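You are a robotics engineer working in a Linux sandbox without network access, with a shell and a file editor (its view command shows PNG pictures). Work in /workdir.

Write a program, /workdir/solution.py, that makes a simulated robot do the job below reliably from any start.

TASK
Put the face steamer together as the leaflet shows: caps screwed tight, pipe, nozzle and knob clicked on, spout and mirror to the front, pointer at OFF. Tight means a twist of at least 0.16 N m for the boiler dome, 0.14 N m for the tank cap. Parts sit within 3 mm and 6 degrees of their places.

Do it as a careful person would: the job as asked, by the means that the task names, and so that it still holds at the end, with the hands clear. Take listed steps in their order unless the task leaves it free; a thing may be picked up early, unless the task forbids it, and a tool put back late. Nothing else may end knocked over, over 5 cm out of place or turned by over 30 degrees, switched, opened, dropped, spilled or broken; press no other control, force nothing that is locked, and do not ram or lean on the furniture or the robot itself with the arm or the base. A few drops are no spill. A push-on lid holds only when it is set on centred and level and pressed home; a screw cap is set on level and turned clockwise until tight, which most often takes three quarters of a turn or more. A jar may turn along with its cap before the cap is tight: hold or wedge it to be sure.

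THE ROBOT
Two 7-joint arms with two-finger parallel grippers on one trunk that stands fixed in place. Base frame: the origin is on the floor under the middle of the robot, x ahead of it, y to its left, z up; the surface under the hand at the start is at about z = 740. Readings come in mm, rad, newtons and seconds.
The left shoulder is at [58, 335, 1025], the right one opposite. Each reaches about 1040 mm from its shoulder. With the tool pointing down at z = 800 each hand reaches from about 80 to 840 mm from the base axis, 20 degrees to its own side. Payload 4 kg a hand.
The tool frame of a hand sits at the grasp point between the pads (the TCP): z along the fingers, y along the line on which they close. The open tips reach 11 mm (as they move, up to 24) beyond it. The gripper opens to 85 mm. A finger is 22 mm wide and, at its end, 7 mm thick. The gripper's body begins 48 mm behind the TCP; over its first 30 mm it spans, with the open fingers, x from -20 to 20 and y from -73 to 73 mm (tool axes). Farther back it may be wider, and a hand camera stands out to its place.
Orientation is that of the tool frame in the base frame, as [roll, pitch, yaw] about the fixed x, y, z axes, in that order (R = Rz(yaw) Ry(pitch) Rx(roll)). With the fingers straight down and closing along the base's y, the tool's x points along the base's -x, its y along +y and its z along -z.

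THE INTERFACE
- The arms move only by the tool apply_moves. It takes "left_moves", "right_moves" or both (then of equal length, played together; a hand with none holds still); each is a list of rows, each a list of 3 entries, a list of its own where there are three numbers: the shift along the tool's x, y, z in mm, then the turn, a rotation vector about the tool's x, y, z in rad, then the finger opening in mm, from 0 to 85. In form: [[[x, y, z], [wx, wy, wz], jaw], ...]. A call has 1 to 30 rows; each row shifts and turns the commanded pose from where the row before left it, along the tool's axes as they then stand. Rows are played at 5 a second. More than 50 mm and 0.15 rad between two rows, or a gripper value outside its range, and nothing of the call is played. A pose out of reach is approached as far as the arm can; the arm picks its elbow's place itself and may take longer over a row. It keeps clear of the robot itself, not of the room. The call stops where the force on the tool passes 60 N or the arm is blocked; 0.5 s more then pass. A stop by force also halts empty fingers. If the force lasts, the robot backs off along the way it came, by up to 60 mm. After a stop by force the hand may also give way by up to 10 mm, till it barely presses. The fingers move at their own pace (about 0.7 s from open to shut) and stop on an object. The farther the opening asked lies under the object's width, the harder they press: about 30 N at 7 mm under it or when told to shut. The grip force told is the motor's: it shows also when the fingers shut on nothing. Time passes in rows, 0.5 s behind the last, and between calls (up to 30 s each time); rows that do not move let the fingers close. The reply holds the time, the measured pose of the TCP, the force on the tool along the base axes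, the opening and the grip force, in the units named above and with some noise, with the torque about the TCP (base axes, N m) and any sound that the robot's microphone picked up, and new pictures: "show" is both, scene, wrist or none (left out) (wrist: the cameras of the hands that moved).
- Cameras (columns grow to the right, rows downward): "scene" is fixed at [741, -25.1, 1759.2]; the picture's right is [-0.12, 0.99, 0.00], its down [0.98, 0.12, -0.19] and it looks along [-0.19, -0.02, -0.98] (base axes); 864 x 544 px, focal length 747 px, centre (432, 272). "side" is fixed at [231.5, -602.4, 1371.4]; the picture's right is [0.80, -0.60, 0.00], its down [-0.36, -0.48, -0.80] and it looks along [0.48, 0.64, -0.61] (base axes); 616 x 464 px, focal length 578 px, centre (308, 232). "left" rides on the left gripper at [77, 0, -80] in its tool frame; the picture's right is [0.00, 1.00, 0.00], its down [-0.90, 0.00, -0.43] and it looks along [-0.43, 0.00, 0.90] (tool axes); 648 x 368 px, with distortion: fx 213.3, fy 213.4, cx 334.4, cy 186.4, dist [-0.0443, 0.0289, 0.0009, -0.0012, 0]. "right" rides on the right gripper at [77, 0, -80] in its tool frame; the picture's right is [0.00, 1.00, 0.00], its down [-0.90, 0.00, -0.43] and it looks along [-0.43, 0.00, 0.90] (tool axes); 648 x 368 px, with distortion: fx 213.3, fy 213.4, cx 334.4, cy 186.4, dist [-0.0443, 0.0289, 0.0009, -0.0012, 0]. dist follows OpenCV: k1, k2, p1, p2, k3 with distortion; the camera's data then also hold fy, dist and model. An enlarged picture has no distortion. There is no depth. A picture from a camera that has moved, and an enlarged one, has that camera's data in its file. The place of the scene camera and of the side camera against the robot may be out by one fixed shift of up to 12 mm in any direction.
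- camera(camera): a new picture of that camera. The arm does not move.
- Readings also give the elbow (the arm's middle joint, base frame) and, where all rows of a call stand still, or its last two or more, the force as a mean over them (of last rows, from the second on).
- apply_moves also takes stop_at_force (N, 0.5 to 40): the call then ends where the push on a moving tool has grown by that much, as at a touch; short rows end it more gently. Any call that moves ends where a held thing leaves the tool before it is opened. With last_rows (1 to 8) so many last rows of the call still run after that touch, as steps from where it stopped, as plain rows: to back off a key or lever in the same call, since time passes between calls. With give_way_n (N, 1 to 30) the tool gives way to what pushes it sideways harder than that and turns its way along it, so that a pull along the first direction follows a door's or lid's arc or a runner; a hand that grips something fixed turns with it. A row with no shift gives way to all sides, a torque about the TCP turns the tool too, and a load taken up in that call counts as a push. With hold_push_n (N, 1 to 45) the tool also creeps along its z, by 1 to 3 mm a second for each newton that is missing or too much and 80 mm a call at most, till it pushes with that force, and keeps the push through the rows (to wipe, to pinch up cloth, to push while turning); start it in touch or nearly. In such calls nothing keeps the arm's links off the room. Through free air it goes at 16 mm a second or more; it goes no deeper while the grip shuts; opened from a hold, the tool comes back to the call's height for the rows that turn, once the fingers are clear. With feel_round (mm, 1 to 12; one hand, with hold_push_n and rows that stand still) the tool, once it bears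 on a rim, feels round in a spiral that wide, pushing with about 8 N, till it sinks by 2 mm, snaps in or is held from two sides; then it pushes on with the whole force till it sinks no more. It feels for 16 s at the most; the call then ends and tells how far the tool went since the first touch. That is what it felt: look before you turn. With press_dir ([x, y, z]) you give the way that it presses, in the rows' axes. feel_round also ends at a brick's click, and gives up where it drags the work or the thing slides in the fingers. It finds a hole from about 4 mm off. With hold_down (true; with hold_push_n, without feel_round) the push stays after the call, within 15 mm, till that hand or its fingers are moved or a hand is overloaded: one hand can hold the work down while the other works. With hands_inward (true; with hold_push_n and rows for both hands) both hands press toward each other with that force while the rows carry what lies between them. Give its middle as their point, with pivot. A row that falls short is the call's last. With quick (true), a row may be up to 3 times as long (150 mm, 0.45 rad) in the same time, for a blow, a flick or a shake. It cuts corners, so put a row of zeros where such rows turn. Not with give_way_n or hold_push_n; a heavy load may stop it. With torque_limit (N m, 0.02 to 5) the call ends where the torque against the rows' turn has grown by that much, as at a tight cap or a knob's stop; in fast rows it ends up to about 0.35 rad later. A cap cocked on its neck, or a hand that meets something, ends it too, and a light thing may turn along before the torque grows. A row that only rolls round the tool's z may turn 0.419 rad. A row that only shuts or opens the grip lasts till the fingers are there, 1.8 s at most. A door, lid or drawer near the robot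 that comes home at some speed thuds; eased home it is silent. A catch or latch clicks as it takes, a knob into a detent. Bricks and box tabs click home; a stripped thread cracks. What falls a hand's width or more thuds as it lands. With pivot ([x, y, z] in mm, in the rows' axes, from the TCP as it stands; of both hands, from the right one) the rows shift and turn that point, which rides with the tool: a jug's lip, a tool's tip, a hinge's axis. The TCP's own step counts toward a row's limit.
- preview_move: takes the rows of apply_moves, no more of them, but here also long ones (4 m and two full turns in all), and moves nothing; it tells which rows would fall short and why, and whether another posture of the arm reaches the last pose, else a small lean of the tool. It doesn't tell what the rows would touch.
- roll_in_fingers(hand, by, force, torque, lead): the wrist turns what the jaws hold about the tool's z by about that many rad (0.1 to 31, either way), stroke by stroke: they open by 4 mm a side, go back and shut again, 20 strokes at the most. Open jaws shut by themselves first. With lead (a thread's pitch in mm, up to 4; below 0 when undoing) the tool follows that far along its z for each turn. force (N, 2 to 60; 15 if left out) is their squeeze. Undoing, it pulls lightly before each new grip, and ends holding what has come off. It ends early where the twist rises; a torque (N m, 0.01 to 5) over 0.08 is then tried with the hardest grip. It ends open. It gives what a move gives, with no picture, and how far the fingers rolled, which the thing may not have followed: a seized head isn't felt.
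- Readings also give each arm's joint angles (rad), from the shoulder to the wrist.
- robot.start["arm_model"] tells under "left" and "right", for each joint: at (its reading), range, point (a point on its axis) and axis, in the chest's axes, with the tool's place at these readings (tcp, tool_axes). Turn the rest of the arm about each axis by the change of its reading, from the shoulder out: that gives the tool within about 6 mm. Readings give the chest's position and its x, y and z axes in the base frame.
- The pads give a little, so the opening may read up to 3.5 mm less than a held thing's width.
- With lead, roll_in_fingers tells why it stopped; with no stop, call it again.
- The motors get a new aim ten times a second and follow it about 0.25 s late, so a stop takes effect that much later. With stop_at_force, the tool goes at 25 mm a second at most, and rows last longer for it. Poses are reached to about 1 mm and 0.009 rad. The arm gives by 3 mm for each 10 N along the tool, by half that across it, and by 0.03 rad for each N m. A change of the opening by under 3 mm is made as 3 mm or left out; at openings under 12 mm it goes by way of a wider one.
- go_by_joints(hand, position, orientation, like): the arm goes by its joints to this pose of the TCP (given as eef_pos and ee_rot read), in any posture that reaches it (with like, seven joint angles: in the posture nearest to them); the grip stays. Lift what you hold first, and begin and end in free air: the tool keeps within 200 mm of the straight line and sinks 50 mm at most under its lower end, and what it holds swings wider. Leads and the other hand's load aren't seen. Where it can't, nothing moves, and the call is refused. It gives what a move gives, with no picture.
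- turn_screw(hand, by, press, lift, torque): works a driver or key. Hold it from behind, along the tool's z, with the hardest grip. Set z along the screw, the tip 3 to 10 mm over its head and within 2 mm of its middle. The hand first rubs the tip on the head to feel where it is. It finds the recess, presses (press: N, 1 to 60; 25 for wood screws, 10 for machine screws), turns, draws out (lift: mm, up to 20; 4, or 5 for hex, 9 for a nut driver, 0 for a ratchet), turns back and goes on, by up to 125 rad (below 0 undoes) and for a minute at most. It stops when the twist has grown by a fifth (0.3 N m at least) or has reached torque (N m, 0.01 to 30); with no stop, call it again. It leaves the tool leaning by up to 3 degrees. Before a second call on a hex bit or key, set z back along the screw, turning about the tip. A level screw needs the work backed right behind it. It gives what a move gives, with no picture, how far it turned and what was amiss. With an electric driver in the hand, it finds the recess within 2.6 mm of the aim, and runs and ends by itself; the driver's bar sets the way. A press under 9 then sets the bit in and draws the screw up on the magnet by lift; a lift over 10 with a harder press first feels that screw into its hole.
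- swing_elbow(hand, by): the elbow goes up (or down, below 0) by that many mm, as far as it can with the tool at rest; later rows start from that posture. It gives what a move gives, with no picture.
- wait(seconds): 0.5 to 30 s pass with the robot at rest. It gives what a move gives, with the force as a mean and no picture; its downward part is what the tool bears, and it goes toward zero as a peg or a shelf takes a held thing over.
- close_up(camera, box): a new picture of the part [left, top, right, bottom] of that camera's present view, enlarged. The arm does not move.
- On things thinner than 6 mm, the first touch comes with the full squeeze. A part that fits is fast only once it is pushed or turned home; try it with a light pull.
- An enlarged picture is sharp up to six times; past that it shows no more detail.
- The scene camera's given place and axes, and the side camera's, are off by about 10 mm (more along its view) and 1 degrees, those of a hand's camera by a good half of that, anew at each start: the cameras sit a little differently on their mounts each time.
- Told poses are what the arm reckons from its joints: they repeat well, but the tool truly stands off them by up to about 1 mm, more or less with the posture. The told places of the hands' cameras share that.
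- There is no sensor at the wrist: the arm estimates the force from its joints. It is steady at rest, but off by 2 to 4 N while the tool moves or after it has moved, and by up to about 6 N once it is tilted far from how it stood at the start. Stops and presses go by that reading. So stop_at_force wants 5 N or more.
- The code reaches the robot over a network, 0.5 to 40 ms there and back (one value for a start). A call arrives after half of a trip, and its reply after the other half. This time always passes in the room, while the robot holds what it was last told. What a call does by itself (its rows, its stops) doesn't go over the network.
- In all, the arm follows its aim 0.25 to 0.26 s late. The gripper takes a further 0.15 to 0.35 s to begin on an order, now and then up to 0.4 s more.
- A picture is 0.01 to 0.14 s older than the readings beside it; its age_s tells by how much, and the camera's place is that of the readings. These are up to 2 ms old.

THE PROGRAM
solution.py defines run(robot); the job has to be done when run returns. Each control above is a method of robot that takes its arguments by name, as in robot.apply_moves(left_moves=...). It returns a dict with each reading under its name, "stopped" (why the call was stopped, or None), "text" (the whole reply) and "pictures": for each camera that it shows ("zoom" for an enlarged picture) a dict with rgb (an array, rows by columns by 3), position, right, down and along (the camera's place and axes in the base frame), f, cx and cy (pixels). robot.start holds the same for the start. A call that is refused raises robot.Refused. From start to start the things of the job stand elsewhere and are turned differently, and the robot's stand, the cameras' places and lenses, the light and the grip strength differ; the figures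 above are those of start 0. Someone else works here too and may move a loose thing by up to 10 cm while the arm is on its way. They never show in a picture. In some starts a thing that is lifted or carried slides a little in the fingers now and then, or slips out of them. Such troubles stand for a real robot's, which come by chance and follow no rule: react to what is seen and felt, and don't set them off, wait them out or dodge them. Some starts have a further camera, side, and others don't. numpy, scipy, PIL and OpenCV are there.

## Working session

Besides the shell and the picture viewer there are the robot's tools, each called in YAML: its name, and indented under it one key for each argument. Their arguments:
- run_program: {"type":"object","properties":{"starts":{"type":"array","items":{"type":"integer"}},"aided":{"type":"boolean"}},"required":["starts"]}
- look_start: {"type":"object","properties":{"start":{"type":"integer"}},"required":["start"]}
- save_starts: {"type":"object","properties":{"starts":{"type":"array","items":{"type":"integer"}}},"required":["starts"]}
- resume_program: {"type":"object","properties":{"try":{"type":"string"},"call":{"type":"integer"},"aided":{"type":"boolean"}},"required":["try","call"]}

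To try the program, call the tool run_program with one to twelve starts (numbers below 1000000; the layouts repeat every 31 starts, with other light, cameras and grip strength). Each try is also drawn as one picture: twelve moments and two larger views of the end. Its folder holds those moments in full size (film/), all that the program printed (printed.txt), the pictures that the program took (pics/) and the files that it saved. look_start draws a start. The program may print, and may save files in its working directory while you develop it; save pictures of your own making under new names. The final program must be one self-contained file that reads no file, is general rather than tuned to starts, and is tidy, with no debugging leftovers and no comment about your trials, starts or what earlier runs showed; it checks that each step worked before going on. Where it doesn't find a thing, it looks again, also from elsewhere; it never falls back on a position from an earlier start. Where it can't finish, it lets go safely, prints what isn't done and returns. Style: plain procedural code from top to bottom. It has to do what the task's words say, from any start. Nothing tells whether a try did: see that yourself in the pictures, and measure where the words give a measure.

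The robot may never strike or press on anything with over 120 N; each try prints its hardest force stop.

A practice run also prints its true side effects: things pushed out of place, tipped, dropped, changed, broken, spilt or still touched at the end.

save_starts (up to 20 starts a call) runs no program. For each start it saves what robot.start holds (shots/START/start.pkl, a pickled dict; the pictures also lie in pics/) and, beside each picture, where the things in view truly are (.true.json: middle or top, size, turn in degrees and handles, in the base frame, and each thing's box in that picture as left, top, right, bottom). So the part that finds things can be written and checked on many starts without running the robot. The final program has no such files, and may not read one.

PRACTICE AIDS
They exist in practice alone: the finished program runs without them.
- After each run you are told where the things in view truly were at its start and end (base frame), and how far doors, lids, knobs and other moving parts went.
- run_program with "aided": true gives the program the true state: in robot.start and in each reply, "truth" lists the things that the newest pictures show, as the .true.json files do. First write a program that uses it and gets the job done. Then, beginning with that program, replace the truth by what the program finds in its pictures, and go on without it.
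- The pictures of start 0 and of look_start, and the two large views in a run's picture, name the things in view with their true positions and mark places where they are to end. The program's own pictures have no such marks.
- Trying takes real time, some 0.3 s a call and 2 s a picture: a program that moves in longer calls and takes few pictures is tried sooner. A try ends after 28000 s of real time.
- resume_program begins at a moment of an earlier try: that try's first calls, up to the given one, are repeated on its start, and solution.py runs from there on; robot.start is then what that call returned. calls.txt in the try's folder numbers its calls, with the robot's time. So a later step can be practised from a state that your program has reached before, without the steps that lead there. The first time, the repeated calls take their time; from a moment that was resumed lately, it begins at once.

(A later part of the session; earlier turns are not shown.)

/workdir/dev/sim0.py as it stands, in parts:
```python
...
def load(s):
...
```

```bash
cd /workdir && cat dev/sim0.py dev/t_fall.py dev/t_insp.py dev/x_drops.py dev/build.py dev/view.py dev/sub.py; ls runs; nproc; free -g
```

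```text
import pickle,sys,glob,json,time
for f in sorted(glob.glob('/workdir/src/[a-y]_*.py')): exec(compile(open(f).read(),f,'exec'))
np.set_printoptions(precision=2,suppress=True,linewidth=190)
def debug(*a): pass
OLD=dict(cucumber='chunk',nozzle='head',filter='cartridge',battery='pack')
def load(s):
    st=pickle.load(open(f'/workdir/shots/{s}/start.pkl','rb')); T={}; trays=[]
    for f in glob.glob(f'/workdir/shots/{s}/pics/*.true.json'):
        for t in json.load(open(f))['things']:
            if 'size' in t: T[t['name']]=t
    def pose(t):
        c=np.array(t['centre'],float); c[2]=t['foot_top_z'][0] if 'foot_top_z' in t else c[2]-t['size'][2]/2; return shift(*c)@turn('z',t['yaw'])
    L={n.split()[-1]:pose(t) for n,t in T.items()}
    vars(job).update(robot=Record(start=st),readings=dict(st),housing=L['housing'],trays=[pose(t) for n,t in T.items() if n.endswith('tray')],
        loose={n:L[OLD.get(n,n)]@shift(y=10*(n=='nozzle')) for n in PARTS if OLD.get(n,n) in L},fitted={},last_seen={},clicks=0)
    job.arms=[make_arm('left',1),make_arm('right',-1)]
def logview(v):
    pic=dict(v['pic']); pic['rgb']=cv2.imdecode(v['png'],1)
    view=make_view(pic,v['mount'],v.get('white')); view.blockers=[(finger_shape(v['w']),v['tool'])]; view.rgb=pic['rgb']; view.log=dict(fits=[])
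    vars(job).update(housing=v['housing'],loose=dict(v['loose']),fitted=dict(v['fitted']),trays=v['trays'])
    return view
def logs(*dirs):
    for d in dirs:
        vs=pickle.load(open(d+'/log.pkl','rb'))['views']; W={}
        for h in ('left','right'):
            w=[make_view({**v['pic'],'rgb':cv2.imdecode(v['png'],1)}).white for v in [v for v in vs if v['hand']==h][:4]]
            if w: W[h]=np.median([x/x[1] for x in w],0).astype(np.float32)
        for v in vs:
            v['run']=d; v.setdefault('white',W[v['hand']]); yield v
def debug_fit(*a): pass
def truth_error(*a): return ''
exec(open('/workdir/dev/sim0.py').read())
sys.path.insert(0,'/workdir/dev')
from tile import tile
def attitudes(name, tilts):
    shape, rests = SHAPES[name], []
    symmetry = PARTS[name].symmetry if name != 'knob' else 0
    for tilt in tilts:
        headings = max(1, round(18 * np.sin(np.radians(tilt))))
        for heading, roll in product(range(headings), range(0, symmetry or 1, 20 if headings == 1 else 45 if tilt < 50 else 90)):
            pose = turn('z', 360 * heading / headings) @ turn('x', tilt) @ turn('z', roll) @ shift(*-middle_of(shape))
            rests.append(shift(z=-place(pose, shape['points'])[:, 2].min()) @ pose)
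    return rests
def cases():
    for d in sorted(glob.glob('runs/015_*')):
        vs=list(logs(d))
        for i,v in enumerate(vs):
            if 'about' in v and 'about' not in vs[i-1]:
                sv=[x for x in vs[:i] if 'about' not in x][-2:]
                sv=[x for x in sv if x['call']>v['call']-6][0]
                yield v['about'],d,sv,vs[i:i+2],v['truth'][OLD.get(v['about'],v['about'])]
def centre(name,pose):
    p=SHAPES[name]['points']; return place(pose,((p.min(0)+p.max(0))/2)[None])[0]
if __name__=='__main__':
  for name,d,sv,close,t in sorted(cases(),key=lambda c:c[:2]):
    if sys.argv[1:] and name not in sys.argv[1:]: continue
    view=logview(sv); t0=time.time()
    o=view.pose[:3,3]; r=view.pose[:3,2]; mid=(o+r*(TABLE-o[2])/r[2])[:2]
    f=search(view,SHAPES[name],attitudes(name,(0,90)),mid,185,ground,(4,7,7),8)
    print('%-9s'%name,d[-2:],'tilt',t['tilt'],'off %.0f'%norm(mid-t['centre'][:2]),' '.join('%.2f%s'%(s,'*' if norm(centre(name,p)[:2]-t['centre'][:2])<22 else ' ') for s,p in f),'%.1fs'%(time.time()-t0),flush=True)
__name__='x'
exec(open('/workdir/dev/t_fall.py').read())
def shrink(v,k):
    v=dict(v); pic=dict(v['pic']); im=cv2.imdecode(v['png'],1)
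    im=cv2.resize(im,None,fx=k,fy=k,interpolation=cv2.INTER_AREA); v['png']=cv2.imencode('.png',im)[1]
    pic.update(f=pic['f']*k,cx=pic['cx']*k,cy=pic['cy']*k); v['pic']=pic; return v
def likeness(views,name,pose,others):
    shape=SHAPES[name]; sc=[];w=[]
    for view in views:
        p,q=fit([view],shape,pose,[.6,.6,.6,.5,.5,.5],shift(*middle_of(shape,pose)),others,tries=0)
        sc.append(q*colour_scores(view,shape,p,p,others)); w.append(outline(view,shape,p,others,300).weights.sum()+1)
    return np.average(sc,weights=w)
def pin_down(views,name,middle):
    shape,others=SHAPES[name],things(name)
    rests=attitudes(name,(0,20,40,60,75,90,180))
    guesses=[p for view in views for s,p in search(view,shape,rests,middle,30,ground,(4,6,6),4)]
    def settle(pose):
        for spread in ([2.5,2.5,4,4,4,4],[1,1,1.5,2,2,2]):
            pose,q=fit(views,shape,pose,spread,shift(*middle_of(shape,pose)),others,tries=3)
        return likeness(views,name,pose,others),pose
    res=sorted(map(settle,guesses),key=lambda e:-e[0])
    m=shift(*middle_of(shape))
    flips=[settle(res[0][1]@m@turn(ax,180)@inverse(m)) for ax in 'xyz']
    return res,flips
ims=[]
for name,d,sv,close,t in sorted(cases(),key=lambda c:c[:2]):
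    if sys.argv[1:] and name not in sys.argv[1:]: continue
    views=[logview(v) for v in close]; t0=time.time()
    res,flips=pin_down(views,name,np.array(t['centre'][:2])+[6,-5])
    s,p=max(res+flips,key=lambda e:e[0])
    print('%-9s'%name,d[-2:],'tilt %3d/%3.0f'%(t['tilt'],tilt_of(p)),(centre(name,p)-t['centre']).round(1),'score %.2f |'%s,' '.join('%.2f'%s for s,_ in res),'|',' '.join('%.2f'%s for s,_ in flips),'%.1fs'%(time.time()-t0),'px/mm %.1f'%(views[0].f/230),flush=True)
    view=views[1]; im=cv2.cvtColor(view.rgb,cv2.COLOR_RGB2BGR); e=outline(view,SHAPES[name],p,things(name))
    for q in project(view,p,e.points): cv2.circle(im,(int(q[0]+.5),int(q[1]+.5)),1,(0,0,255),-1)
    im=im[:,138:510].copy(); cv2.putText(im,'%s %s %.2f'%(name,d[-2:],s),(5,25),0,.8,(255,0,255),2); ims.append(im)
tile(ims,'dev/t1.png',8,240)

import random
def run(robot):
    vars(job).update(robot=robot, readings=dict(robot.start), housing=None, trays=[], loose={}, fitted={}, last_seen={}, clicks=0)
    job.arms = [make_arm('left', 1), make_arm('right', -1)]
    try:
        prepare()
        names = list(PARTS); random.seed(int(job.housing[0, 3] * 1000)); random.shuffle(names)
        for name in names:
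            if name not in job.loose: print('SKIP', name); continue
            try: plan = take(name)
            except Unfinished as e: print('SKIP', name, e); continue
            if plan is None: print('SKIP take', name); continue
            arm = plan.arm
            poses = route(arm, seat_of(plan, plan.part.entry + 25) @ arm.grasp)
            k = random.randint(1, min(8, len(poses) - 3)); poses = poses[:k + 2]
            steps = [step_of(inverse(a) @ b) for a, b in zip([tool_pose(arm), *poses], poses)]
            rows = [[s[:3].tolist(), np.radians(s[3:]).tolist(), float(arm.opening if i < k - 1 else plan.part.width + 7)] for i, s in enumerate(steps)]
            call('apply_moves', **{arm.name + '_moves': rows})
            at = held_pose(arm); arm.held = None; arm.aim = tool_pose(arm); arm.opening = plan.part.width + 7
            move(arm, shift(z=40) @ tool_pose(arm))
            call('camera', camera='scene'); t0 = DBG.truth.get(OLD.get(name, name))
            survey(at)
            call('camera', camera='scene'); t = DBG.truth.get(OLD.get(name, name))
            print('DROP', name, 'row', k, 'from', plan.source[:3, 3].round(), 'at', at[:3, 3].round(), 'first', t0['centre'], 'end', t['centre'], 'tilt', t.get('tilt'), 'yaw', t.get('yaw'), 'call', DBG.calls, 'found', name in job.loose)
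            if name not in job.loose and t['centre'][2] > 700 and t['centre'][0] < 850:
                spot = shift(*t['centre']); arm = nearest_arm(spot)
                for distance, swing in ((230, 20), (170, 90)):
                    aim_camera(arm, spot, distance, swing)
                    view = look(arm, around(shift(z=-30) @ spot, 60, 60)); view.log['about'] = name
    except Exception: print(traceback.format_exc())
    debug_end()
import sys,glob,re,pickle
# build.py [final] | [debug [run_dir part]]
parts=sorted(glob.glob('/workdir/src/[a-y]_*.py')); s=''.join(open(p).read() for p in parts)
if sys.argv[1:2]==['final']:
    s=''.join(l for l in s.splitlines(True) if not l.rstrip().endswith('#D'))
else:
    res=None
    if len(sys.argv)>2:
        res=pickle.load(open(sys.argv[2]+'/log.pkl','rb'))['states'][sys.argv[3]]; print('resume at call',pickle.loads(res)['calls'])
    am=pickle.load(open('/workdir/shots/0/start.pkl','rb'))['arm_model']
    s+='\nRESUME=%r\nARM_MODEL=%r\n'%(res,am)+open('/workdir/src/z_debug.py').read()
open('/workdir/solution.py','w').write(s); compile(s,'s','exec'); print(len(s.splitlines()),'lines')
# view.py run_dir out cols width call... : pictures of a run with the fitted outlines
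import sys,pickle,cv2,numpy as np
sys.path.insert(0,'/workdir/dev')
from tile import tile
L=pickle.load(open(sys.argv[1]+'/log.pkl','rb'))
plain='-p' in sys.argv
calls=[int(a) for a in sys.argv[5:] if a!='-p']; ims=[]
for v in L['views']:
    if v['call'] not in calls: continue
    im=cv2.cvtColor(cv2.imdecode(v['png'],1),cv2.COLOR_RGB2BGR); k=2
    im=cv2.resize(im,None,fx=k,fy=k,interpolation=cv2.INTER_CUBIC)
    if not plain:
        for name,pose,q,px,good in v['fits']:
            for p,g in zip(px,good): cv2.circle(im,(int((p[0]+.5)*k),int((p[1]+.5)*k)),1,(0,255,0) if g else (0,0,255),-1)
    cv2.putText(im,'%d %s'%(v['call'],' '.join('%s %.2f'%(f[0],f[2]) for f in v['fits'])),(5,30),0,1,(255,0,255),2)
    ims.append(im)
tile(ims,sys.argv[2],int(sys.argv[3]),int(sys.argv[4]))
def sub(f,a,b,n=1):
    f='/workdir/src/'+f; s=open(f).read(); assert s.count(a)>=1,(f,a); assert n==0 or s.count(a)==n,(f,a,s.count(a)); open(f,'w').write(s.replace(a,b))
002_start0
003_start0
004_start0
005_start0
006_start0
007_start0
008_start0
009_start1
009_start2
009_start3
009_start4
009_start5
009_start6
009_start7
009_start8
010_start0
011_start0
011_start1
012_start0
013_start1
013_start2
013_start3
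013_start4
014_start1
014_start32
014_start35
014_start4
015_start31
015_start33
015_start34
015_start35
015_start36
015_start37
015_start38
015_start39
2
               total        used        free      shared  buff/cache   available
Mem:               3           0           3           0           0           3
Swap:              0           0           0
```

View /workdir/dev/t1.png

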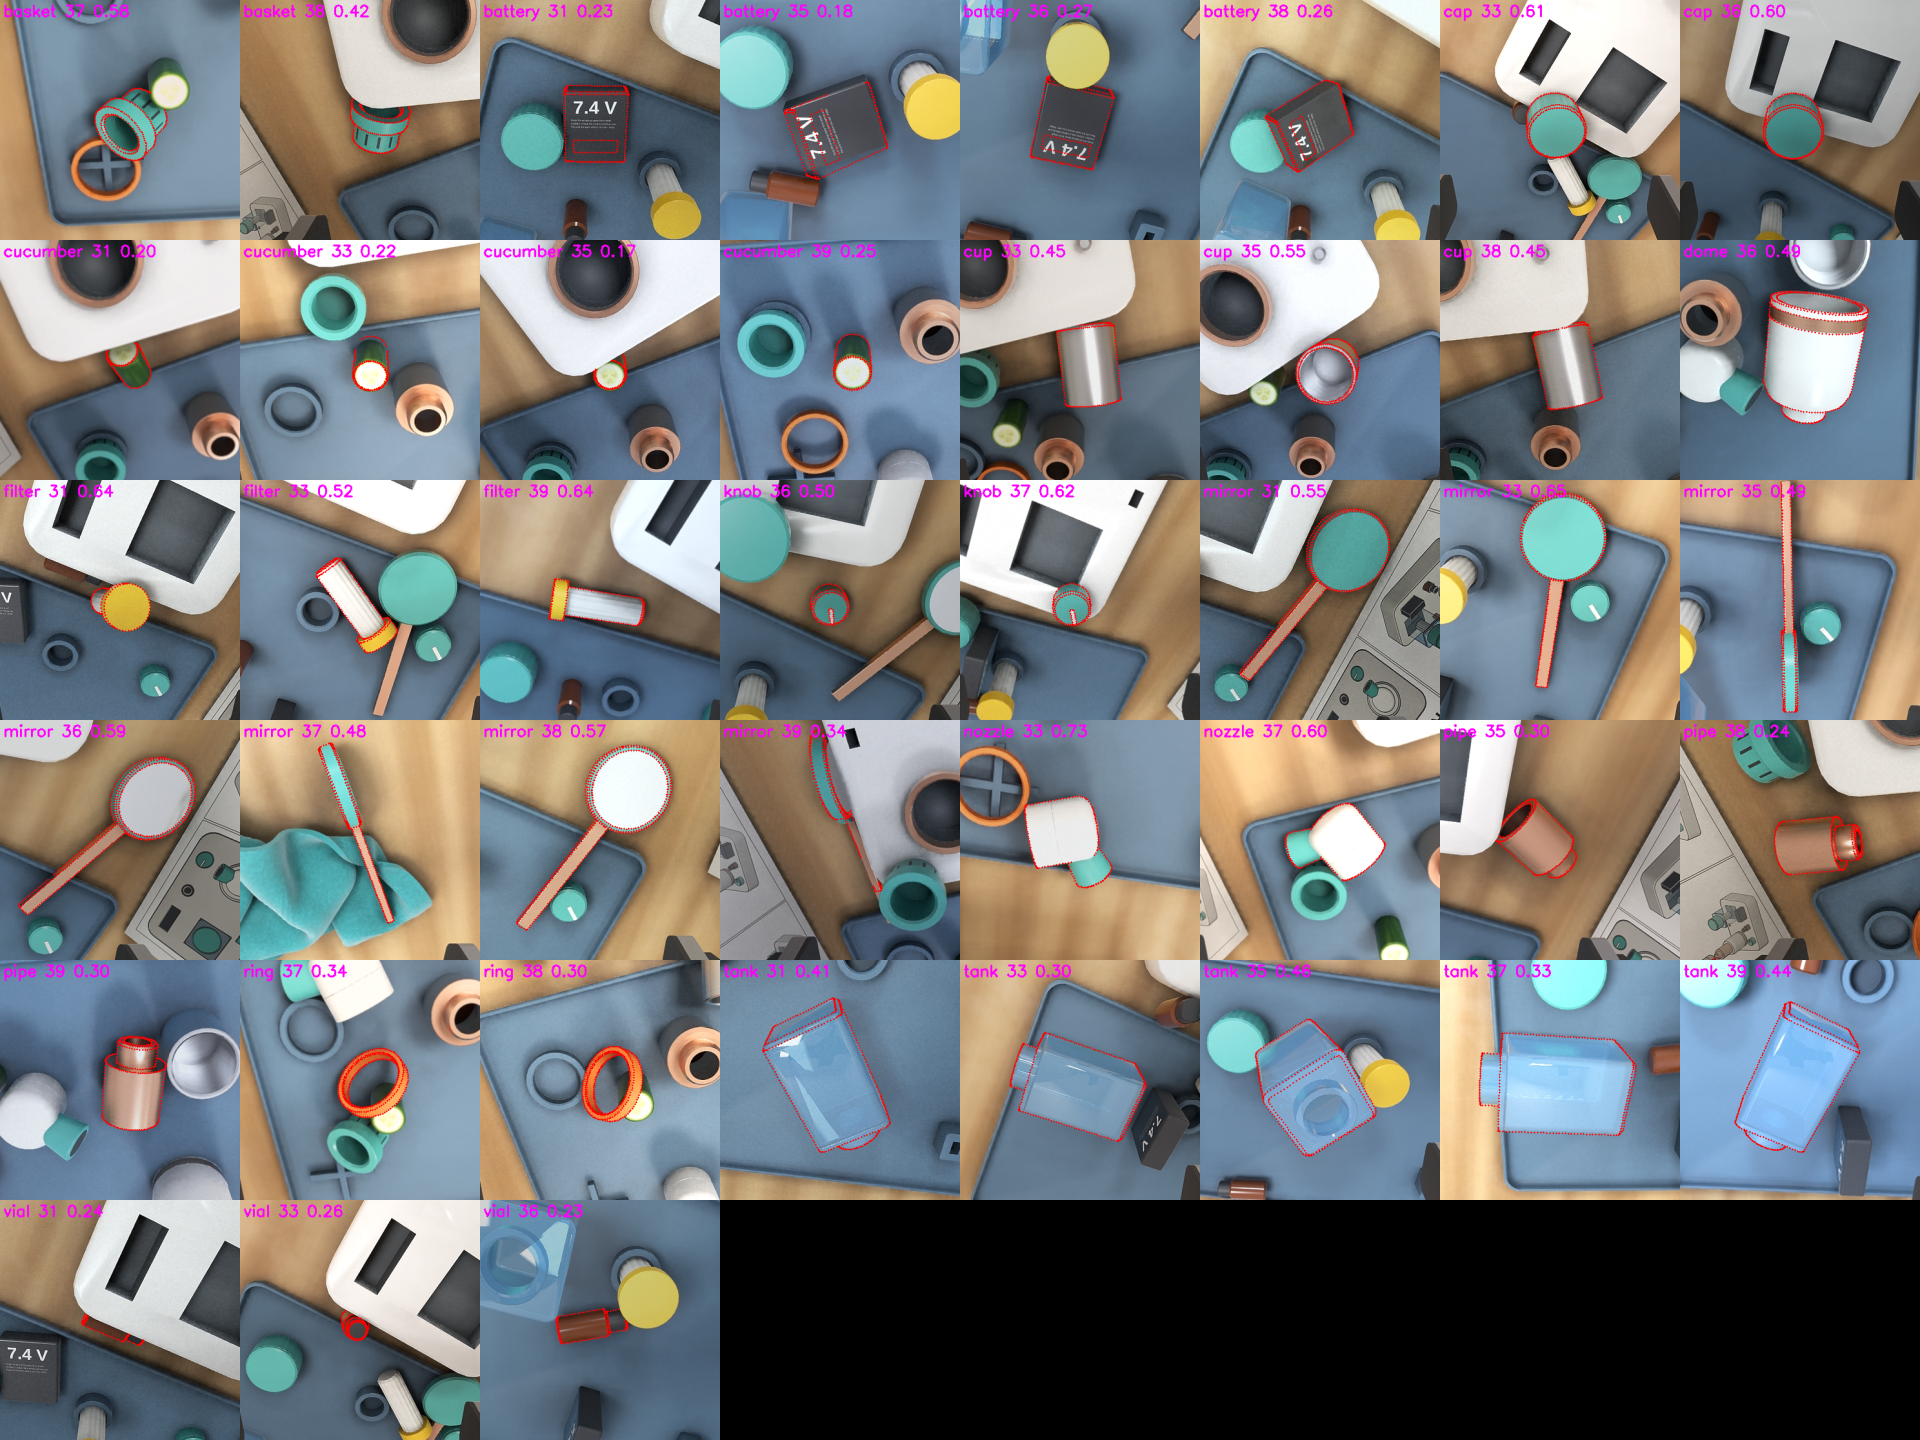

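View /workdir/start0/pics/000_scene.png

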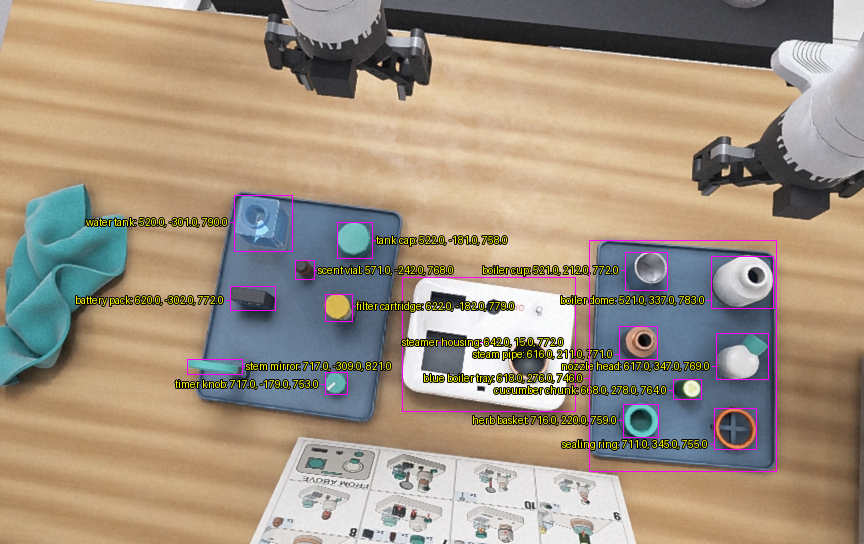

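```bash
cd /workdir && grep -h -B2 -A1 "left the tool" runs/01[0-4]_*/printed.txt | cut -c1-170 | head -60; grep -l "left the tool" runs/*/printed.txt; python3 - <<'E'
import pickle,numpy as np
np.set_printoptions(precision=2,suppress=True)
st=pickle.load(open('shots/0/start.pkl','rb'))
m=st['arm_model']['left']
for k,v in m.items(): print(k,np.array(v))
E
```

```text
[32 92]   hover 0.40 [ 0.31  0.12 -0.12 -0.01  0.02  0.  ] true-est [ 0.5 -0.6  0.1] tilt 0/0 yaw 0
[35 97]   grip 41.60 43.10 [ 0.37 -0.54  0.05  0.09 -0.13  0.12]
[37 100]    ! stopped in row 6 (left hand): the held thing left the tool
[37 100]    miss [ 13.22 121.95  10.84  -0.19   0.13  -7.5 ] [-0.017, 0.714, -0.337, 1.419, 0.253, 1.052, 1.991]
--
[44 112]   hover 0.44 [ 0.18 -0.21 -0.01  0.    0.   -0.  ] true-est [ 0.7 -0.7 -0. ] tilt 0/0 yaw 0
[47 118]   grip 42.10 43.50 [-0.43  0.15 -0.16  0.03  0.12 -0.12]
[49 120]    ! stopped in row 1 (left hand): the held thing left the tool
[49 120]    miss [127.58 122.67  53.97   0.02  -0.01 -12.77] [-0.169, 0.717, -0.45, 1.625, 0.377, 0.888, 2.539]
--
[56 133]   hover 0.44 [ 0.09 -0.05  0.01 -0.01  0.01 -0.  ] true-est [ 1.  -0.2 -0.1] tilt 0/0 yaw 0
[59 138]   grip 42.10 44.20 [ 0.04 -0.61 -0.12 -0.04 -0.12 -0.19]
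[60 140]    ! stopped in row 4 (left hand): the held thing left the tool
[62 142] plan cup left cost 1.1 lean 0 spin 60 slant 0 turned 110 
--
[66 148]   hover 0.46 [ 0.45  0.08 -0.15 -0.01  0.   -0.  ] true-est [ 0.7 -0.5 -0. ] tilt 0/0 yaw 0
[69 154]   grip 41.60 43.70 [-0.45 -0.33  0.32  0.03 -0.3   0.09]
[71 157]    ! stopped in row 6 (left hand): the held thing left the tool
[71 157]    miss [-33.67  74.85   0.24  -0.04   0.01   3.11] [0.073, 0.763, -0.276, 1.265, 0.215, 1.141, 1.656]
--
[322 615]   hover 0.66 [ 0.02 -0.04 -0.17 -0.01 -0.    0.15] true-est [ 0.  -0.1  0.4] tilt 0/0 yaw -0
[325 621]   grip 41.60 33.30 [ 0.67 -0.23 -0.08 -0.13 -0.13  0.23]
[327 625]    ! stopped in row 8 (left hand): the held thing left the tool
[327 625]    miss [ -57.56 -139.28   64.68   -4.33    0.28   19.47] [0.187, 0.768, -0.086, 1.237, -0.058, 0.955, 0.534]
--
CYCLE cup (40, 56) t1.5 [-0.  1.  0.] tilt 1 | t3.7 [ 0.  1. -0.] tilt 1 | t7.2 [ 0.  1. -0.] tilt 1
[25 38]   grip 41.30 40.30 [-0.22  0.88  0.06 -0.32  0.23 -0.28]
[26 39]    ! stopped in row 5 (left hand): the held thing left the tool
CYCLE cup (18, 50) t1.6 [  0.  -2. -55.] tilt 0 | OUT
runs/009_start7/printed.txt
runs/013_start1/printed.txt
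runs/013_start4/printed.txt
runs/014_start32/printed.txt
runs/015_start38/printed.txt
at [-0.29  0.39 -0.69  1.52  0.25  1.33  2.72]
range [[-3.05  3.05]
 [-2.2   2.2 ]
 [-3.05  3.05]
 [ 0.03  2.53]
 [-3.05  3.05]
 [-2.04  2.04]
 [-3.05  3.05]]
point [[  60.   330.  -128.4]
 [  58.5  335.1    0. ]
 [ 132.5  364.   194.9]
 [ 206.3  381.   391.3]
 [ 388.8  292.8  342.4]
 [ 482.5  250.7  316.8]
 [ 482.2  250.7  149.4]]
axis [[ 0.    0.   -1.  ]
 [-0.29  0.96  0.  ]
 [ 0.36  0.11  0.93]
 [ 0.34  0.91 -0.24]
 [ 0.89 -0.4  -0.24]
 [ 0.41  0.91  0.  ]
 [-0.    0.   -1.  ]]
slides [False False False False False False False]
tcp [482.  250.8   7.3]
tool_axes [[-1. -0.  0.]
 [-0.  1.  0.]
 [-0.  0. -1.]]
```

```bash
cd /workdir && sed -n 1,200p runs/013_start2/printed.txt | cut -c1-200
```

```text
[5 6] scene 0.59 3
[7 12]   search housing 50 0.52
[9 15]   search housing 50 0.54
[11 20]   search housing 50 0.71
[12 24]    miss [-0.87  0.11  0.54 -0.32 -0.    0.07] [0.581, 0.925, 0.23, 0.808, -0.19, 1.426, 0.344]
[13 24]   search housing 50 0.54
[13 24] mount [-1.61  4.35 -6.57 -0.    0.45  0.28] housing [591.87  50.1  739.84  -0.    -0.   -92.22] residual 1.10
[14 30]    miss [ 0.92 -0.69 -0.52  0.02 -0.27 -0.32] [-0.138, 0.3, -0.255, 1.777, 0.106, 1.019, 2.81]
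[15 30] found basket 0.55 [708.82 258.65 743.84] -0.00 true-est [ 1.2  0.3 -0.3] tilt 0/0 yaw 0
[15 30] found ring 0.49 [714.73 383.55 751.38] -0.00 true-est [ 0.3 -0.6 -0.4] tilt 0/0 yaw 0
[15 30] found nozzle 0.42 [629.73 387.11 744.  ] -128.54 true-est [ 0.1 -0.3  0.1] tilt 0/0 yaw 2
[15 30] found dome 0.40 [524.86 392.08 743.98] -0.00 true-est [ 0.1 -0.1 -0.5] tilt 0/0 yaw 0
[15 30] found cup 0.37 [513.76 267.13 744.04] 0.00 true-est [ 1.2 -0.1  0. ] tilt 0/0 yaw 0
[15 30] found cucumber 0.34 [667.09 320.41 743.82] 0.00 true-est [-0.1 -0.4  0.2] tilt 0/0 yaw 0
[15 30] found pipe 0.33 [608.78 258.11 743.96] -0.00 true-est [ 1.2 -0.1  0. ] tilt 0/0 yaw 0
[18 53]    miss [-0.16  0.05  1.39 -0.03  0.11  0.2 ] [0.384, 0.759, -0.585, 1.107, 0.396, 1.382, 2.594]
[19 53]   search housing 50 0.66
[21 56]   search housing 50 0.57
[23 61]   search housing 50 0.66
[25 65]   search housing 50 0.55
[25 65] mount [-1.87 -2.25 -4.97  0.16  0.07  0.21] housing [593.08  51.1  739.64  -0.    -0.   -92.17] residual 1.16
[26 71]    miss [ 0.99  0.69 -0.11  0.1  -0.49  0.15] [-0.169, 0.367, -0.658, 1.761, 0.283, 1.045, 2.642]
[27 71] found cap 0.59 [ 510.59 -137.24  743.94] -0.00 true-est [ 0.4 -0.8  0.1] tilt 0/0 yaw 0
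[27 71] found tank 0.45 [ 510.98 -256.84  743.99] 89.94 true-est [ 0.  -1.2  0. ] tilt 0/0 yaw -180
[27 71] found filter 0.43 [ 610.23 -136.92  743.92] -0.00 true-est [ 0.8 -1.1 -0.4] tilt 0/0 yaw 0
[27 71] found vial 0.39 [ 561.2  -197.04  743.9 ] -0.00 true-est [-0.2 -1.   0.1] tilt 0/0 yaw 0
[27 71] found battery 0.36 [ 610.93 -256.95  744.  ] 87.90 true-est [ 0.1 -1.  -0. ] tilt 0/0 yaw -178
[28 71] found mirror 0.29 [ 708.73 -261.35  743.88] -95.44 true-est [-1.  -0.6  0.1] tilt 1/0 yaw 5
[28 71] ===== cup real 125 cpu 29
[28 71] plan cup left cost 0.0 lean 0 spin 10 slant 0 turned 80 
[31 86] plan cup left cost 0.0 lean 0 spin 10 slant 0 turned 80 
[33 91]   hover 0.44 [ 0.23 -0.39 -0.09  0.01 -0.02 -0.  ] true-est [ 0.8  0.1 -0. ] tilt 0/0 yaw 0
[36 96]   grip 40.80 37.70 [ 0.08  0.21  0.05  0.1  -0.21  0.4 ]
[38 100]    miss [-1.04  0.15  0.86  0.17  0.1   0.04] [0.248, 0.829, -0.295, 1.138, 0.227, 1.203, 2.655]
[39 100]   held 0.59 [-0.39  0.44 -0.13 -0.08  0.18  0.  ]
[39 100]   held 0.65 [-0.33  0.51 -0.27 -0.2   0.17 -0.  ]
[39 100]        chose 0.65 w 40.80 true-est [1.4 0.  0. ] tilt 0/0 yaw 0
[39 100]   housing 0.75 [ 1.23 -1.04  0.48  0.   -0.    0.02]
[41 102]   held 0.60 [ 0.36 -0.35  0.2  -0.06 -0.11 -0.  ]
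[41 102]   held 0.64 [ 0.2  -0.36  0.46 -0.07 -0.13 -0.  ]
[41 102]        chose 0.64 w 40.80 true-est [0.4 0.4 0.1] tilt 0/0 yaw 0
[41 102]   housing 0.72 [ 0.18  0.2   0.3   0.   -0.    0.01]
[42 103]   aim [ 0.43 -0.01 42.37 -0.06 -0.16 -0.08]
[43 106]   down [ 0.15 -0.3   0.07  0.1   0.27  0.44] [-0.6, 1.6, 3.0]
[46 109]   housing 0.76 [-0.29  0.24 -0.32 -0.01 -0.01 -0.06]
[46 109]   check 0.49/0.51 [-0.03 -0.2   0.31  0.09  0.01 -0.  ] [-0.44 -0.5   0.54 -0.23  0.35  0.  ] true-est [ 0.6 -0.4 -0. ] tilt 0/0 yaw 0
The cup is in place.
[46 109] ===== tank real 181 cpu 32
[46 109] plan tank right cost 0.3 lean 0 spin -90 slant 0 turned -180 
[49 118] plan tank right cost 0.4 lean 0 spin -90 slant 0 turned -180 
[51 122]   hover 0.44 [ 0.07  0.1   0.3  -0.01 -0.01 -0.07] true-est [-0.1 -0.7 -0.1] tilt 0/0 yaw 180
[54 128]   grip 52.00 38.20 [ 0.11 -0.51  0.72  0.22 -0.09 -0.14]
[56 133]    miss [-0.23 -0.78  0.67 -0.13 -0.14 -0.19] [0.356, 0.972, -0.475, 0.89, 0.401, 1.353, 2.379]
[57 133]   held 0.49 [-0.06  0.69 -0.21 -0.46 -0.22 -0.04]
[57 133]   held 0.52 [ 0.19  0.72 -0.54 -0.5  -0.12  0.02]
[57 133]        chose 0.52 w 52.00 true-est [ 0.2 -1.   0.1] tilt 0/0 yaw 180
[57 133]   housing 0.62 [-1.18  0.61 -0.51  0.    0.01  0.01]
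[59 135]   held 0.56 [-0.15 -0.36 -0.15  0.01 -0.19  0.06]
[59 135]   held 0.56 [-0.05 -0.36 -0.28  0.01 -0.15  0.05]
[59 135]        chose 0.56 w 52.00 true-est [ 0.3 -1.2  0.6] tilt 0/0 yaw -180
[59 135]   housing 0.67 [ 0.11 -0.05 -0.07  0.01  0.    0.  ]
[60 136]   aim [ 0.26 -0.01 25.09 -0.07 -0.23 -0.15]
[61 138]   down [ 0.39 -0.25  0.09 -0.18 -0.17 -0.15] [-0.8, 0.2, 0.2]
[64 141]   housing 0.77 [-0.15  0.17  0.28 -0.01  0.   -0.06]
[64 141]   check 0.37/0.33 [0.2  0.28 0.45 0.11 0.01 0.45] [-0.45 -0.28  0.2  -0.14  0.47  0.62] true-est [-0.  -0.4  0.2] tilt 0/0 yaw -180
The tank is in place.
[64 141] ===== filter real 238 cpu 35
[64 141] plan filter right cost 0.4 lean 0 spin -30 slant 0 turned 100 
[65 145]    miss [-0.14 -0.57 -0.94 -0.03 -0.28  0.11] [0.124, 0.778, -0.398, 1.337, 0.318, 1.084, 2.051]
[66 145] found knob 0.29 [ 705.76 -130.92  743.97] -40.17 true-est [ 0.2 -1.1 -0.1] tilt 0/0 yaw 0
[66 145] plan filter right cost 0.4 lean 0 spin -30 slant 0 turned 100 
[68 149]   hover 0.65 [ 0.39 -0.22 -0.04 -0.    0.01  0.  ] true-est [ 0.1 -1.4 -0.4] tilt 0/0 yaw 0
[71 154]   grip 30.80 38.30 [ 0.19  0.53  0.08 -0.1  -0.29 -0.  ]
[74 159]   held 0.33 [-0.36 -0.1  -0.06  0.37 -0.57  0.02]
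[74 159]   held 0.68 [ 0.78  0.35 -3.22  0.04 -0.7   0.  ]
[74 159]        chose 0.68 w 30.40 true-est [-0.6 -1.1  0.7] tilt 0/1 yaw 0
[74 159]   housing 0.66 [-0.02 -0.44 -0.23 -0.   -0.    0.03]
[76 161]   held 0.67 [ 0.24  0.22  0.01 -0.02 -0.03  0.  ]
[76 161]   held 0.69 [ 0.43  0.22 -0.25 -0.02  0.03 -0.  ]
[76 161]        chose 0.69 w 30.40 true-est [-0.  -1.2  0.6] tilt 0/0 yaw 0
[76 161]   housing 0.62 [ 0.06  0.14 -0.18 -0.01 -0.01  0.03]
[77 162]   aim [ 0.35 -0.47 64.86 -0.03  0.05 -0.02]
[78 166]   down [ 0.24  0.81  0.06 -0.01 -0.03 -0.02] [0.6, 0.5, 1.0]
[81 169]   housing 0.67 [ 0.03  0.35  0.09  0.   -0.01 -0.08]
[81 169]   check 0.74/0.79 [-0.    0.19  0.57 -0.63 -0.28  0.  ] [-0.29  0.62  1.22 -0.41 -0.32 -0.  ] true-est [-1.1 -0.3  0.5] tilt 0/0 yaw 0
The filter is in place.
[81 169] ===== ring real 290 cpu 38
[81 169] plan ring left cost 0.0 lean 0 spin 20 slant 0 turned 70 
[83 180]    miss [-0.57  1.5   1.61 -0.21  0.29 -0.26] [-0.176, 0.939, -0.131, 1.021, 0.115, 1.194, 2.843]
[84 180] plan ring left cost 0.0 lean 0 spin 20 slant 0 turned 70 
[86 183]   hover 0.56 [ 0.2  -0.04  0.3   0.   -0.01 -0.  ] true-est [-0.  -0.5 -0.8] tilt 0/0 yaw 0
[89 188]   grip 6.40 37.50 [ 0.14  0.13 -0.27 -0.09  0.3   0.2 ]
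[91 193]    miss [-0.73  0.17  0.68 -0.11  0.11 -0.48] [0.258, 0.824, -0.195, 1.183, 0.155, 1.155, 2.721]
[92 193]   held 0.70 [-0.11  0.77 -0.05 -0.41 -1.21 -0.12]
[92 193]   held 0.73 [-0.15  0.81 -0.2  -0.72 -1.2  -0.01]
[92 193]        chose 0.73 w 6.00 true-est [-0.1 -0.5  0.1] tilt 1/1 yaw 0
[92 193]   housing 0.55 [ 1.09 -0.95  0.74 -0.    0.01  0.01]
[94 195]   held 0.76 [ 0.02  0.17 -0.02  0.13  0.01  0.03]
[94 195]   held 0.76 [ 0.03  0.17 -0.09  0.03  0.05  0.01]
[94 195]        chose 0.76 w 6.00 true-est [-0.1  0.3  0.4] tilt 0/0 yaw 0
[94 195]   housing 0.70 [ 0.07 -0.   -0.12 -0.01  0.    0.05]
[95 196]   aim [-0.08  0.25 23.46 -0.08 -0.11  0.02]
[96 198]   down [ 0.34 -0.77 15.76 -0.08 -0.11  0.02] [-0.3, 2.0, 0.5]
[100 204]    ! stopped in row 11 (left hand): the force on the tool changed by as much as was asked
[100 204]   press [-0.46 -0.16 -0.62 -0.09  0.11 -0.11] [-1.9, 0.6, 1.9]
[103 206]   housing 0.68 [0.16 0.03 0.08 0.01 0.02 0.02]
[103 206]   check 0.43/0.40 [ 0.16 -0.64  0.29  0.2  -0.1   0.  ] [-0.13 -0.65  0.58  1.11  1.51  0.  ] true-est [ 0.8 -0.2 -0.2] tilt 0/0 yaw 0
The ring is in place.
[103 206] ===== basket real 357 cpu 39
[103 206] plan basket left cost 0.0 lean 0 spin 10 slant 0 turned 80 
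[105 210] plan basket left cost 0.0 lean 0 spin 40 slant 0 turned 80 
[107 215]   hover 0.62 [-0.11  0.03 -0.04  0.01 -0.02 -0.  ] true-est [ 0.7  0.4 -0.3] tilt 0/0 yaw 0
[110 219]   grip 40.80 37.80 [ 0.04  0.23 -0.32  0.2  -0.38  0.38]
[113 224]   held 0.48 [-0.04  0.67 -0.01  0.22  0.05 -0.  ]
[113 224]   held 0.49 [-0.04  0.68  0.05  0.21  0.24 -0.  ]
[113 224]        chose 0.49 w 40.80 true-est [ 0.4 -0.3 -0.2] tilt 0/0 yaw 0
[113 224]   housing 0.55 [-0.19 -0.16 -0.06  0.   -0.01  0.08]
[115 226]   held 0.53 [-0.03  0.1  -0.    0.02 -0.06  0.  ]
[115 226]   held 0.54 [-0.06  0.11 -0.    0.01 -0.17  0.  ]
[115 226]        chose 0.54 w 40.80 true-est [ 0.  -0.7  0.4] tilt 1/0 yaw 0
[115 226]   housing 0.51 [0.05 0.21 0.14 0.01 0.01 0.  ]
[116 227]   aim [ 0.55 -0.23 25.11 -0.09 -0.01 -0.16]
[117 230]   down [-0.49 -0.14 -0.19 -0.09 -0.01 -0.16] [0.0, 0.8, 1.1]
[120 232]   housing 0.63 [-0.   -0.06 -0.1   0.    0.   -0.03]
[120 232]   check 0.52/0.52 [-0.18 -0.19 -0.37  0.08 -0.19 -0.  ] [-0.23 -0.27 -0.29 -0.02 -0.15 -0.  ] true-est [-0.2 -0.4 -0.3] tilt 0/0 yaw 0
The basket is in place.
[120 232] ===== cucumber real 411 cpu 42
[120 232] plan cucumber left cost 0.0 lean 0 spin 20 slant 0 turned 70 
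[122 236] plan cucumber left cost 0.0 lean 0 spin 10 slant 0 turned 70 
[124 240]   hover 0.21 [ 0.06 -0.16 -0.3  -0.01 -0.   -0.  ] true-est [-0.1 -0.3  1. ] tilt 0/0 yaw 0
[127 245]   grip 23.20 8.20 [-0.17  0.11 -0.37 -0.03  0.06  0.17]
[130 250]   held 0.31 [-0.03  0.18 -0.04  0.29 -0.64  0.01]
[130 250]   held 0.47 [ 1.46  0.2  -0.39  0.32  1.97 -0.01]
[130 250]        chose 0.47 w 23.60 true-est [-1.   0.2  1.6] tilt 0/2 yaw 0
[130 250]   housing 0.51 [ 0.23 -0.48 -0.13  0.01  0.01  0.07]
[132 252]   held 0.46 [ 0.18  0.23  0.06  0.14  0.03 -0.01]
[132 252]   held 0.47 [-0.36  0.23  0.63  0.13 -0.46 -0.  ]
[132 252]        chose 0.46 w 23.60 true-est [-1.3  0.2  1. ] tilt 2/0 yaw 0
[132 252]   housing 0.51 [-0.32  0.33 -0.05  0.    0.02  0.03]
[133 253]   aim [ 0.51  0.3  31.36  0.48 -0.09 -0.1 ]
[134 256]   down [-0.36 -0.18 -0.25  0.04  0.06  0.4 ] [-0.4, 0.7, -0.1]
[137 258]   housing 0.54 [ 0.25 -0.06  0.17  0.01  0.02 -0.04]
[137 258]   check 0.20/0.22 [-0.01  0.07  0.01  0.06  0.6  -0.  ] [-1.75 -0.55  1.23 -0.53  2.07 -0.  ] true-est [ 0.1 -0.2 -0.2] tilt 0/0 yaw 0
The cucumber is in place.
[137 258] ===== dome real 453 cpu 43
[137 258] plan dome left cost 0.0 lean 0 spin 60 slant 0 turned 60 
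[138 264]    miss [0.05 0.25 1.01 0.2  0.12 0.09] [-0.115, 0.508, 0.035, 1.772, -0.028, 0.86, 2.26]
[139 264] plan dome left cost 0.0 lean 0 spin 60 slant 0 turned 60 
[140 267]    miss [ 0.43 -0.3   0.99 -0.33  0.13  0.09] [-0.112, 0.599, 0.033, 1.707, -0.023, 0.841, 2.25]
[141 267]   hover 0.59 [-0.15 -0.5   0.51 -0.   -0.04  0.  ] true-est [ 0.3  0.5 -0.9] tilt 0/0 yaw 0
[144 274]   grip 59.60 38.30 [-0.72  0.28 -0.11  0.17 -0.2  -0.19]
[146 279]    miss [ 0.59 -0.12  1.22 -0.19  0.02  0.13] [0.349, 0.778, -0.096, 1.1, 0.073, 1.264, 2.215]
[147 279]   held 0.59 [-0.    0.89 -0.23 -0.4  -0.4   0.01]
[147 279]   held 0.63 [ 0.23  0.91 -0.57 -0.39 -0.21 -0.02]
[147 279]        chose 0.63 w 59.60 true-est [ 0.8 -0.8 -0.1] tilt 0/0 yaw 0
[147 279]   housing 0.58 [-0.64 -0.05 -0.37  0.01 -0.01  0.05]
[149 281]   held 0.63 [ 0.21 -0.14  0.06  0.08  0.1  -0.  ]
[149 281]   held 0.63 [ 0.21 -0.14  0.09  0.08  0.08 -0.01]
[149 281]        chose 0.63 w 59.60 true-est [ 0.2 -0.1 -0.4] tilt 0/0 yaw 0
[149 281]   housing 0.61 [ 0.05  0.21 -0.23  0.01 -0.01 -0.02]
[150 282]   aim [ 0.33  0.39 58.61  0.02  0.39 -0.24]
[151 286]   down [ 0.64  0.29  5.   -0.03 -0.04  0.33] [-2.6, 0.8, 3.3]
[152 288]   stroke (-49, 175) turned 49 z 4.6 [-0.19, -0.13, 0.05] [-0.9, 1.7, 3.0] 59.60
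[154 290]      twist 0.00 [-0.16, -0.22, 0.05] [-1.1, 1.6, 0.3] yaw -173.0 [610.0, 101.0, 836.0] housing -92.0 [593.0, 50.0, 772.0]
[157 303]   stroke (-49, 175) turned 224 z 3.4 [0.44, -0.59, -0.01] [-4.7, -0.7, 3.9] 58.80
[159 305]      twist -0.04 [-0.26, -0.36, 0.03] [-1.8, 1.5, -0.1] yaw 12.0 [610.0, 101.0, 835.0] housing -92.0 [593.0, 50.0, 772.0]
[162 320]   stroke (-49, 175) turned 399 z -1.1 [0.4, -0.42, -0.03] [-3.3, -0.3, 3.1] 59.60
[164 321]      twist -0.05 [-0.19, -0.22, 0.02] [-0.7, 1.3, -0.3] yaw -163.0 [610.0, 101.0, 833.0] housing -92.0 [593.0, 50.0, 772.0]
[167 334]    ! stopped in row 19 (left hand): the torque grew by the amount asked
[167 334]   stroke (-49, 175) turned 527 z -1.4 [-0.15, -0.16, -0.11] [-1.7, 1.1, 0.5] 60.00
[169 335]      twist -0.11 [-0.17, -0.18, 0.0] [-1.2, 1.7, 0.1] yaw 69.0 [610.0, 101.0, 832.0] housing -92.0 [593.0, 50.0, 772.0]
[172 339]   stroke (-49, 175) turned 541 z -0.5 [-0.14, -0.23, 0.27] [0.6, 2.5, -0.8] 59.60
[174 340]      twist 0.28 [-0.01, -0.2, -0.01] [-1.1, 0.2, -0.3] yaw 56.0 [610.0, 101.0, 832.0] housing -92.0 [593.0, 50.0, 772.0]
[177 343]   housing 0.64 [ 0.08  0.16 -0.06 -0.   -0.01 -0.06]
[177 343]   check 0.50/0.49 [ 0.38  0.17  0.4   0.18 -0.24 -0.  ] [ 0.41  0.16  0.49  0.21 -0.29 -0.  ] true-est [ 0.7 -0.7  0.3] tilt 0/0 yaw 0
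The dome is in place.
[177 343] ===== cap real 607 cpu 45
[177 343] plan cap right cost 0.4 lean 0 spin -10 slant 0 turned 100 
[180 353] plan cap right cost 0.4 lean 0 spin -10 slant 0 turned 100 
[182 357]   hover 0.58 [ 0.17 -0.01 -0.1   0.01  0.01  0.  ] true-est [-0.3 -0.9  0.4] tilt 0/0 yaw 0
[185 362]   grip 44.40 37.40 [ 0.81 -0.33 -0.43  0.44 -0.12  0.  ]
[188 367]   held 0.57 [ 0.02  0.24 -0.   -0.04  0.05  0.01]
[188 367]   held 0.56 [ 0.06  0.25 -0.04 -0.04  0.04  0.01]
[188 367]        chose 0.57 w 44.00 true-est [-0.2 -1.1  0.9] tilt 0/0 yaw 0
[188 367]   housing 0.62 [-1.06  0.53  0.18 -0.   -0.   -0.16]
[190 369]   held 0.55 [-0.07  0.21 -0.14 -0.04  0.14 -0.01]
[190 369]   held 0.58 [ 0.24  0.21 -0.49 -0.09 -0.07 -0.01]
[190 369]        chose 0.58 w 44.00 true-est [-1.1 -1.   0.6] tilt 0/0 yaw 0
[190 369]   housing 0.67 [-0.08  0.08  0.01 -0.   -0.   -0.1 ]
[191 370]   aim [ 0.18 -0.35 27.45 -0.35  0.05 -0.26]
[192 372]   down [0.48 0.02 4.35 0.23 0.06 0.26] [-1.9, -1.4, 1.2]
[193 380]   stroke (-175, 28) turned 175 z 2.9 [0.13, 0.02, 0.23] [-1.5, -3.8, 2.1] 44.00
[195 382]      twist 0.03 [0.26, 0.02, 0.2] [0.1, -0.9, -2.6] yaw 103.0 [613.0, -5.0, 869.0] housing -92.0 [593.0, 50.0, 772.0]
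[198 390]    ! stopped in row 3 (right hand): the torque grew by the amount asked
[198 390]   stroke (-175, 28) turned 183 z -0.2 [-0.03, 0.17, 0.28] [0.0, -0.1, -1.7] 43.60
[200 391]      twist 0.00 [-0.05, 0.15, 0.28] [0.2, 0.0, -1.9] yaw 94.0 [613.0, -6.0, 869.0] housing -92.0 [593.0, 50.0, 772.0]
[203 396]   stroke (-175, 28) turned 197 z 2.0 [-0.03, 0.1, 0.05] [-0.4, -0.8, 0.6] 43.60
[205 397]      twist -0.03 [-0.11, 0.11, 0.08] [-0.6, 0.4, -3.3] yaw 80.0 [613.0, -5.0, 869.0] housing -92.0 [593.0, 50.0, 772.0]
[208 406]   stroke (-175, 28) turned 372 z 1.5 [-0.06, -0.06, 0.18] [-1.6, -3.4, 3.6] 44.40
[210 408]      twist 0.08 [0.1, -0.01, 0.1] [-0.2, -0.9, -0.8] yaw -95.0 [613.0, -6.0, 868.0] housing -92.0 [593.0, 50.0, 772.0]
```

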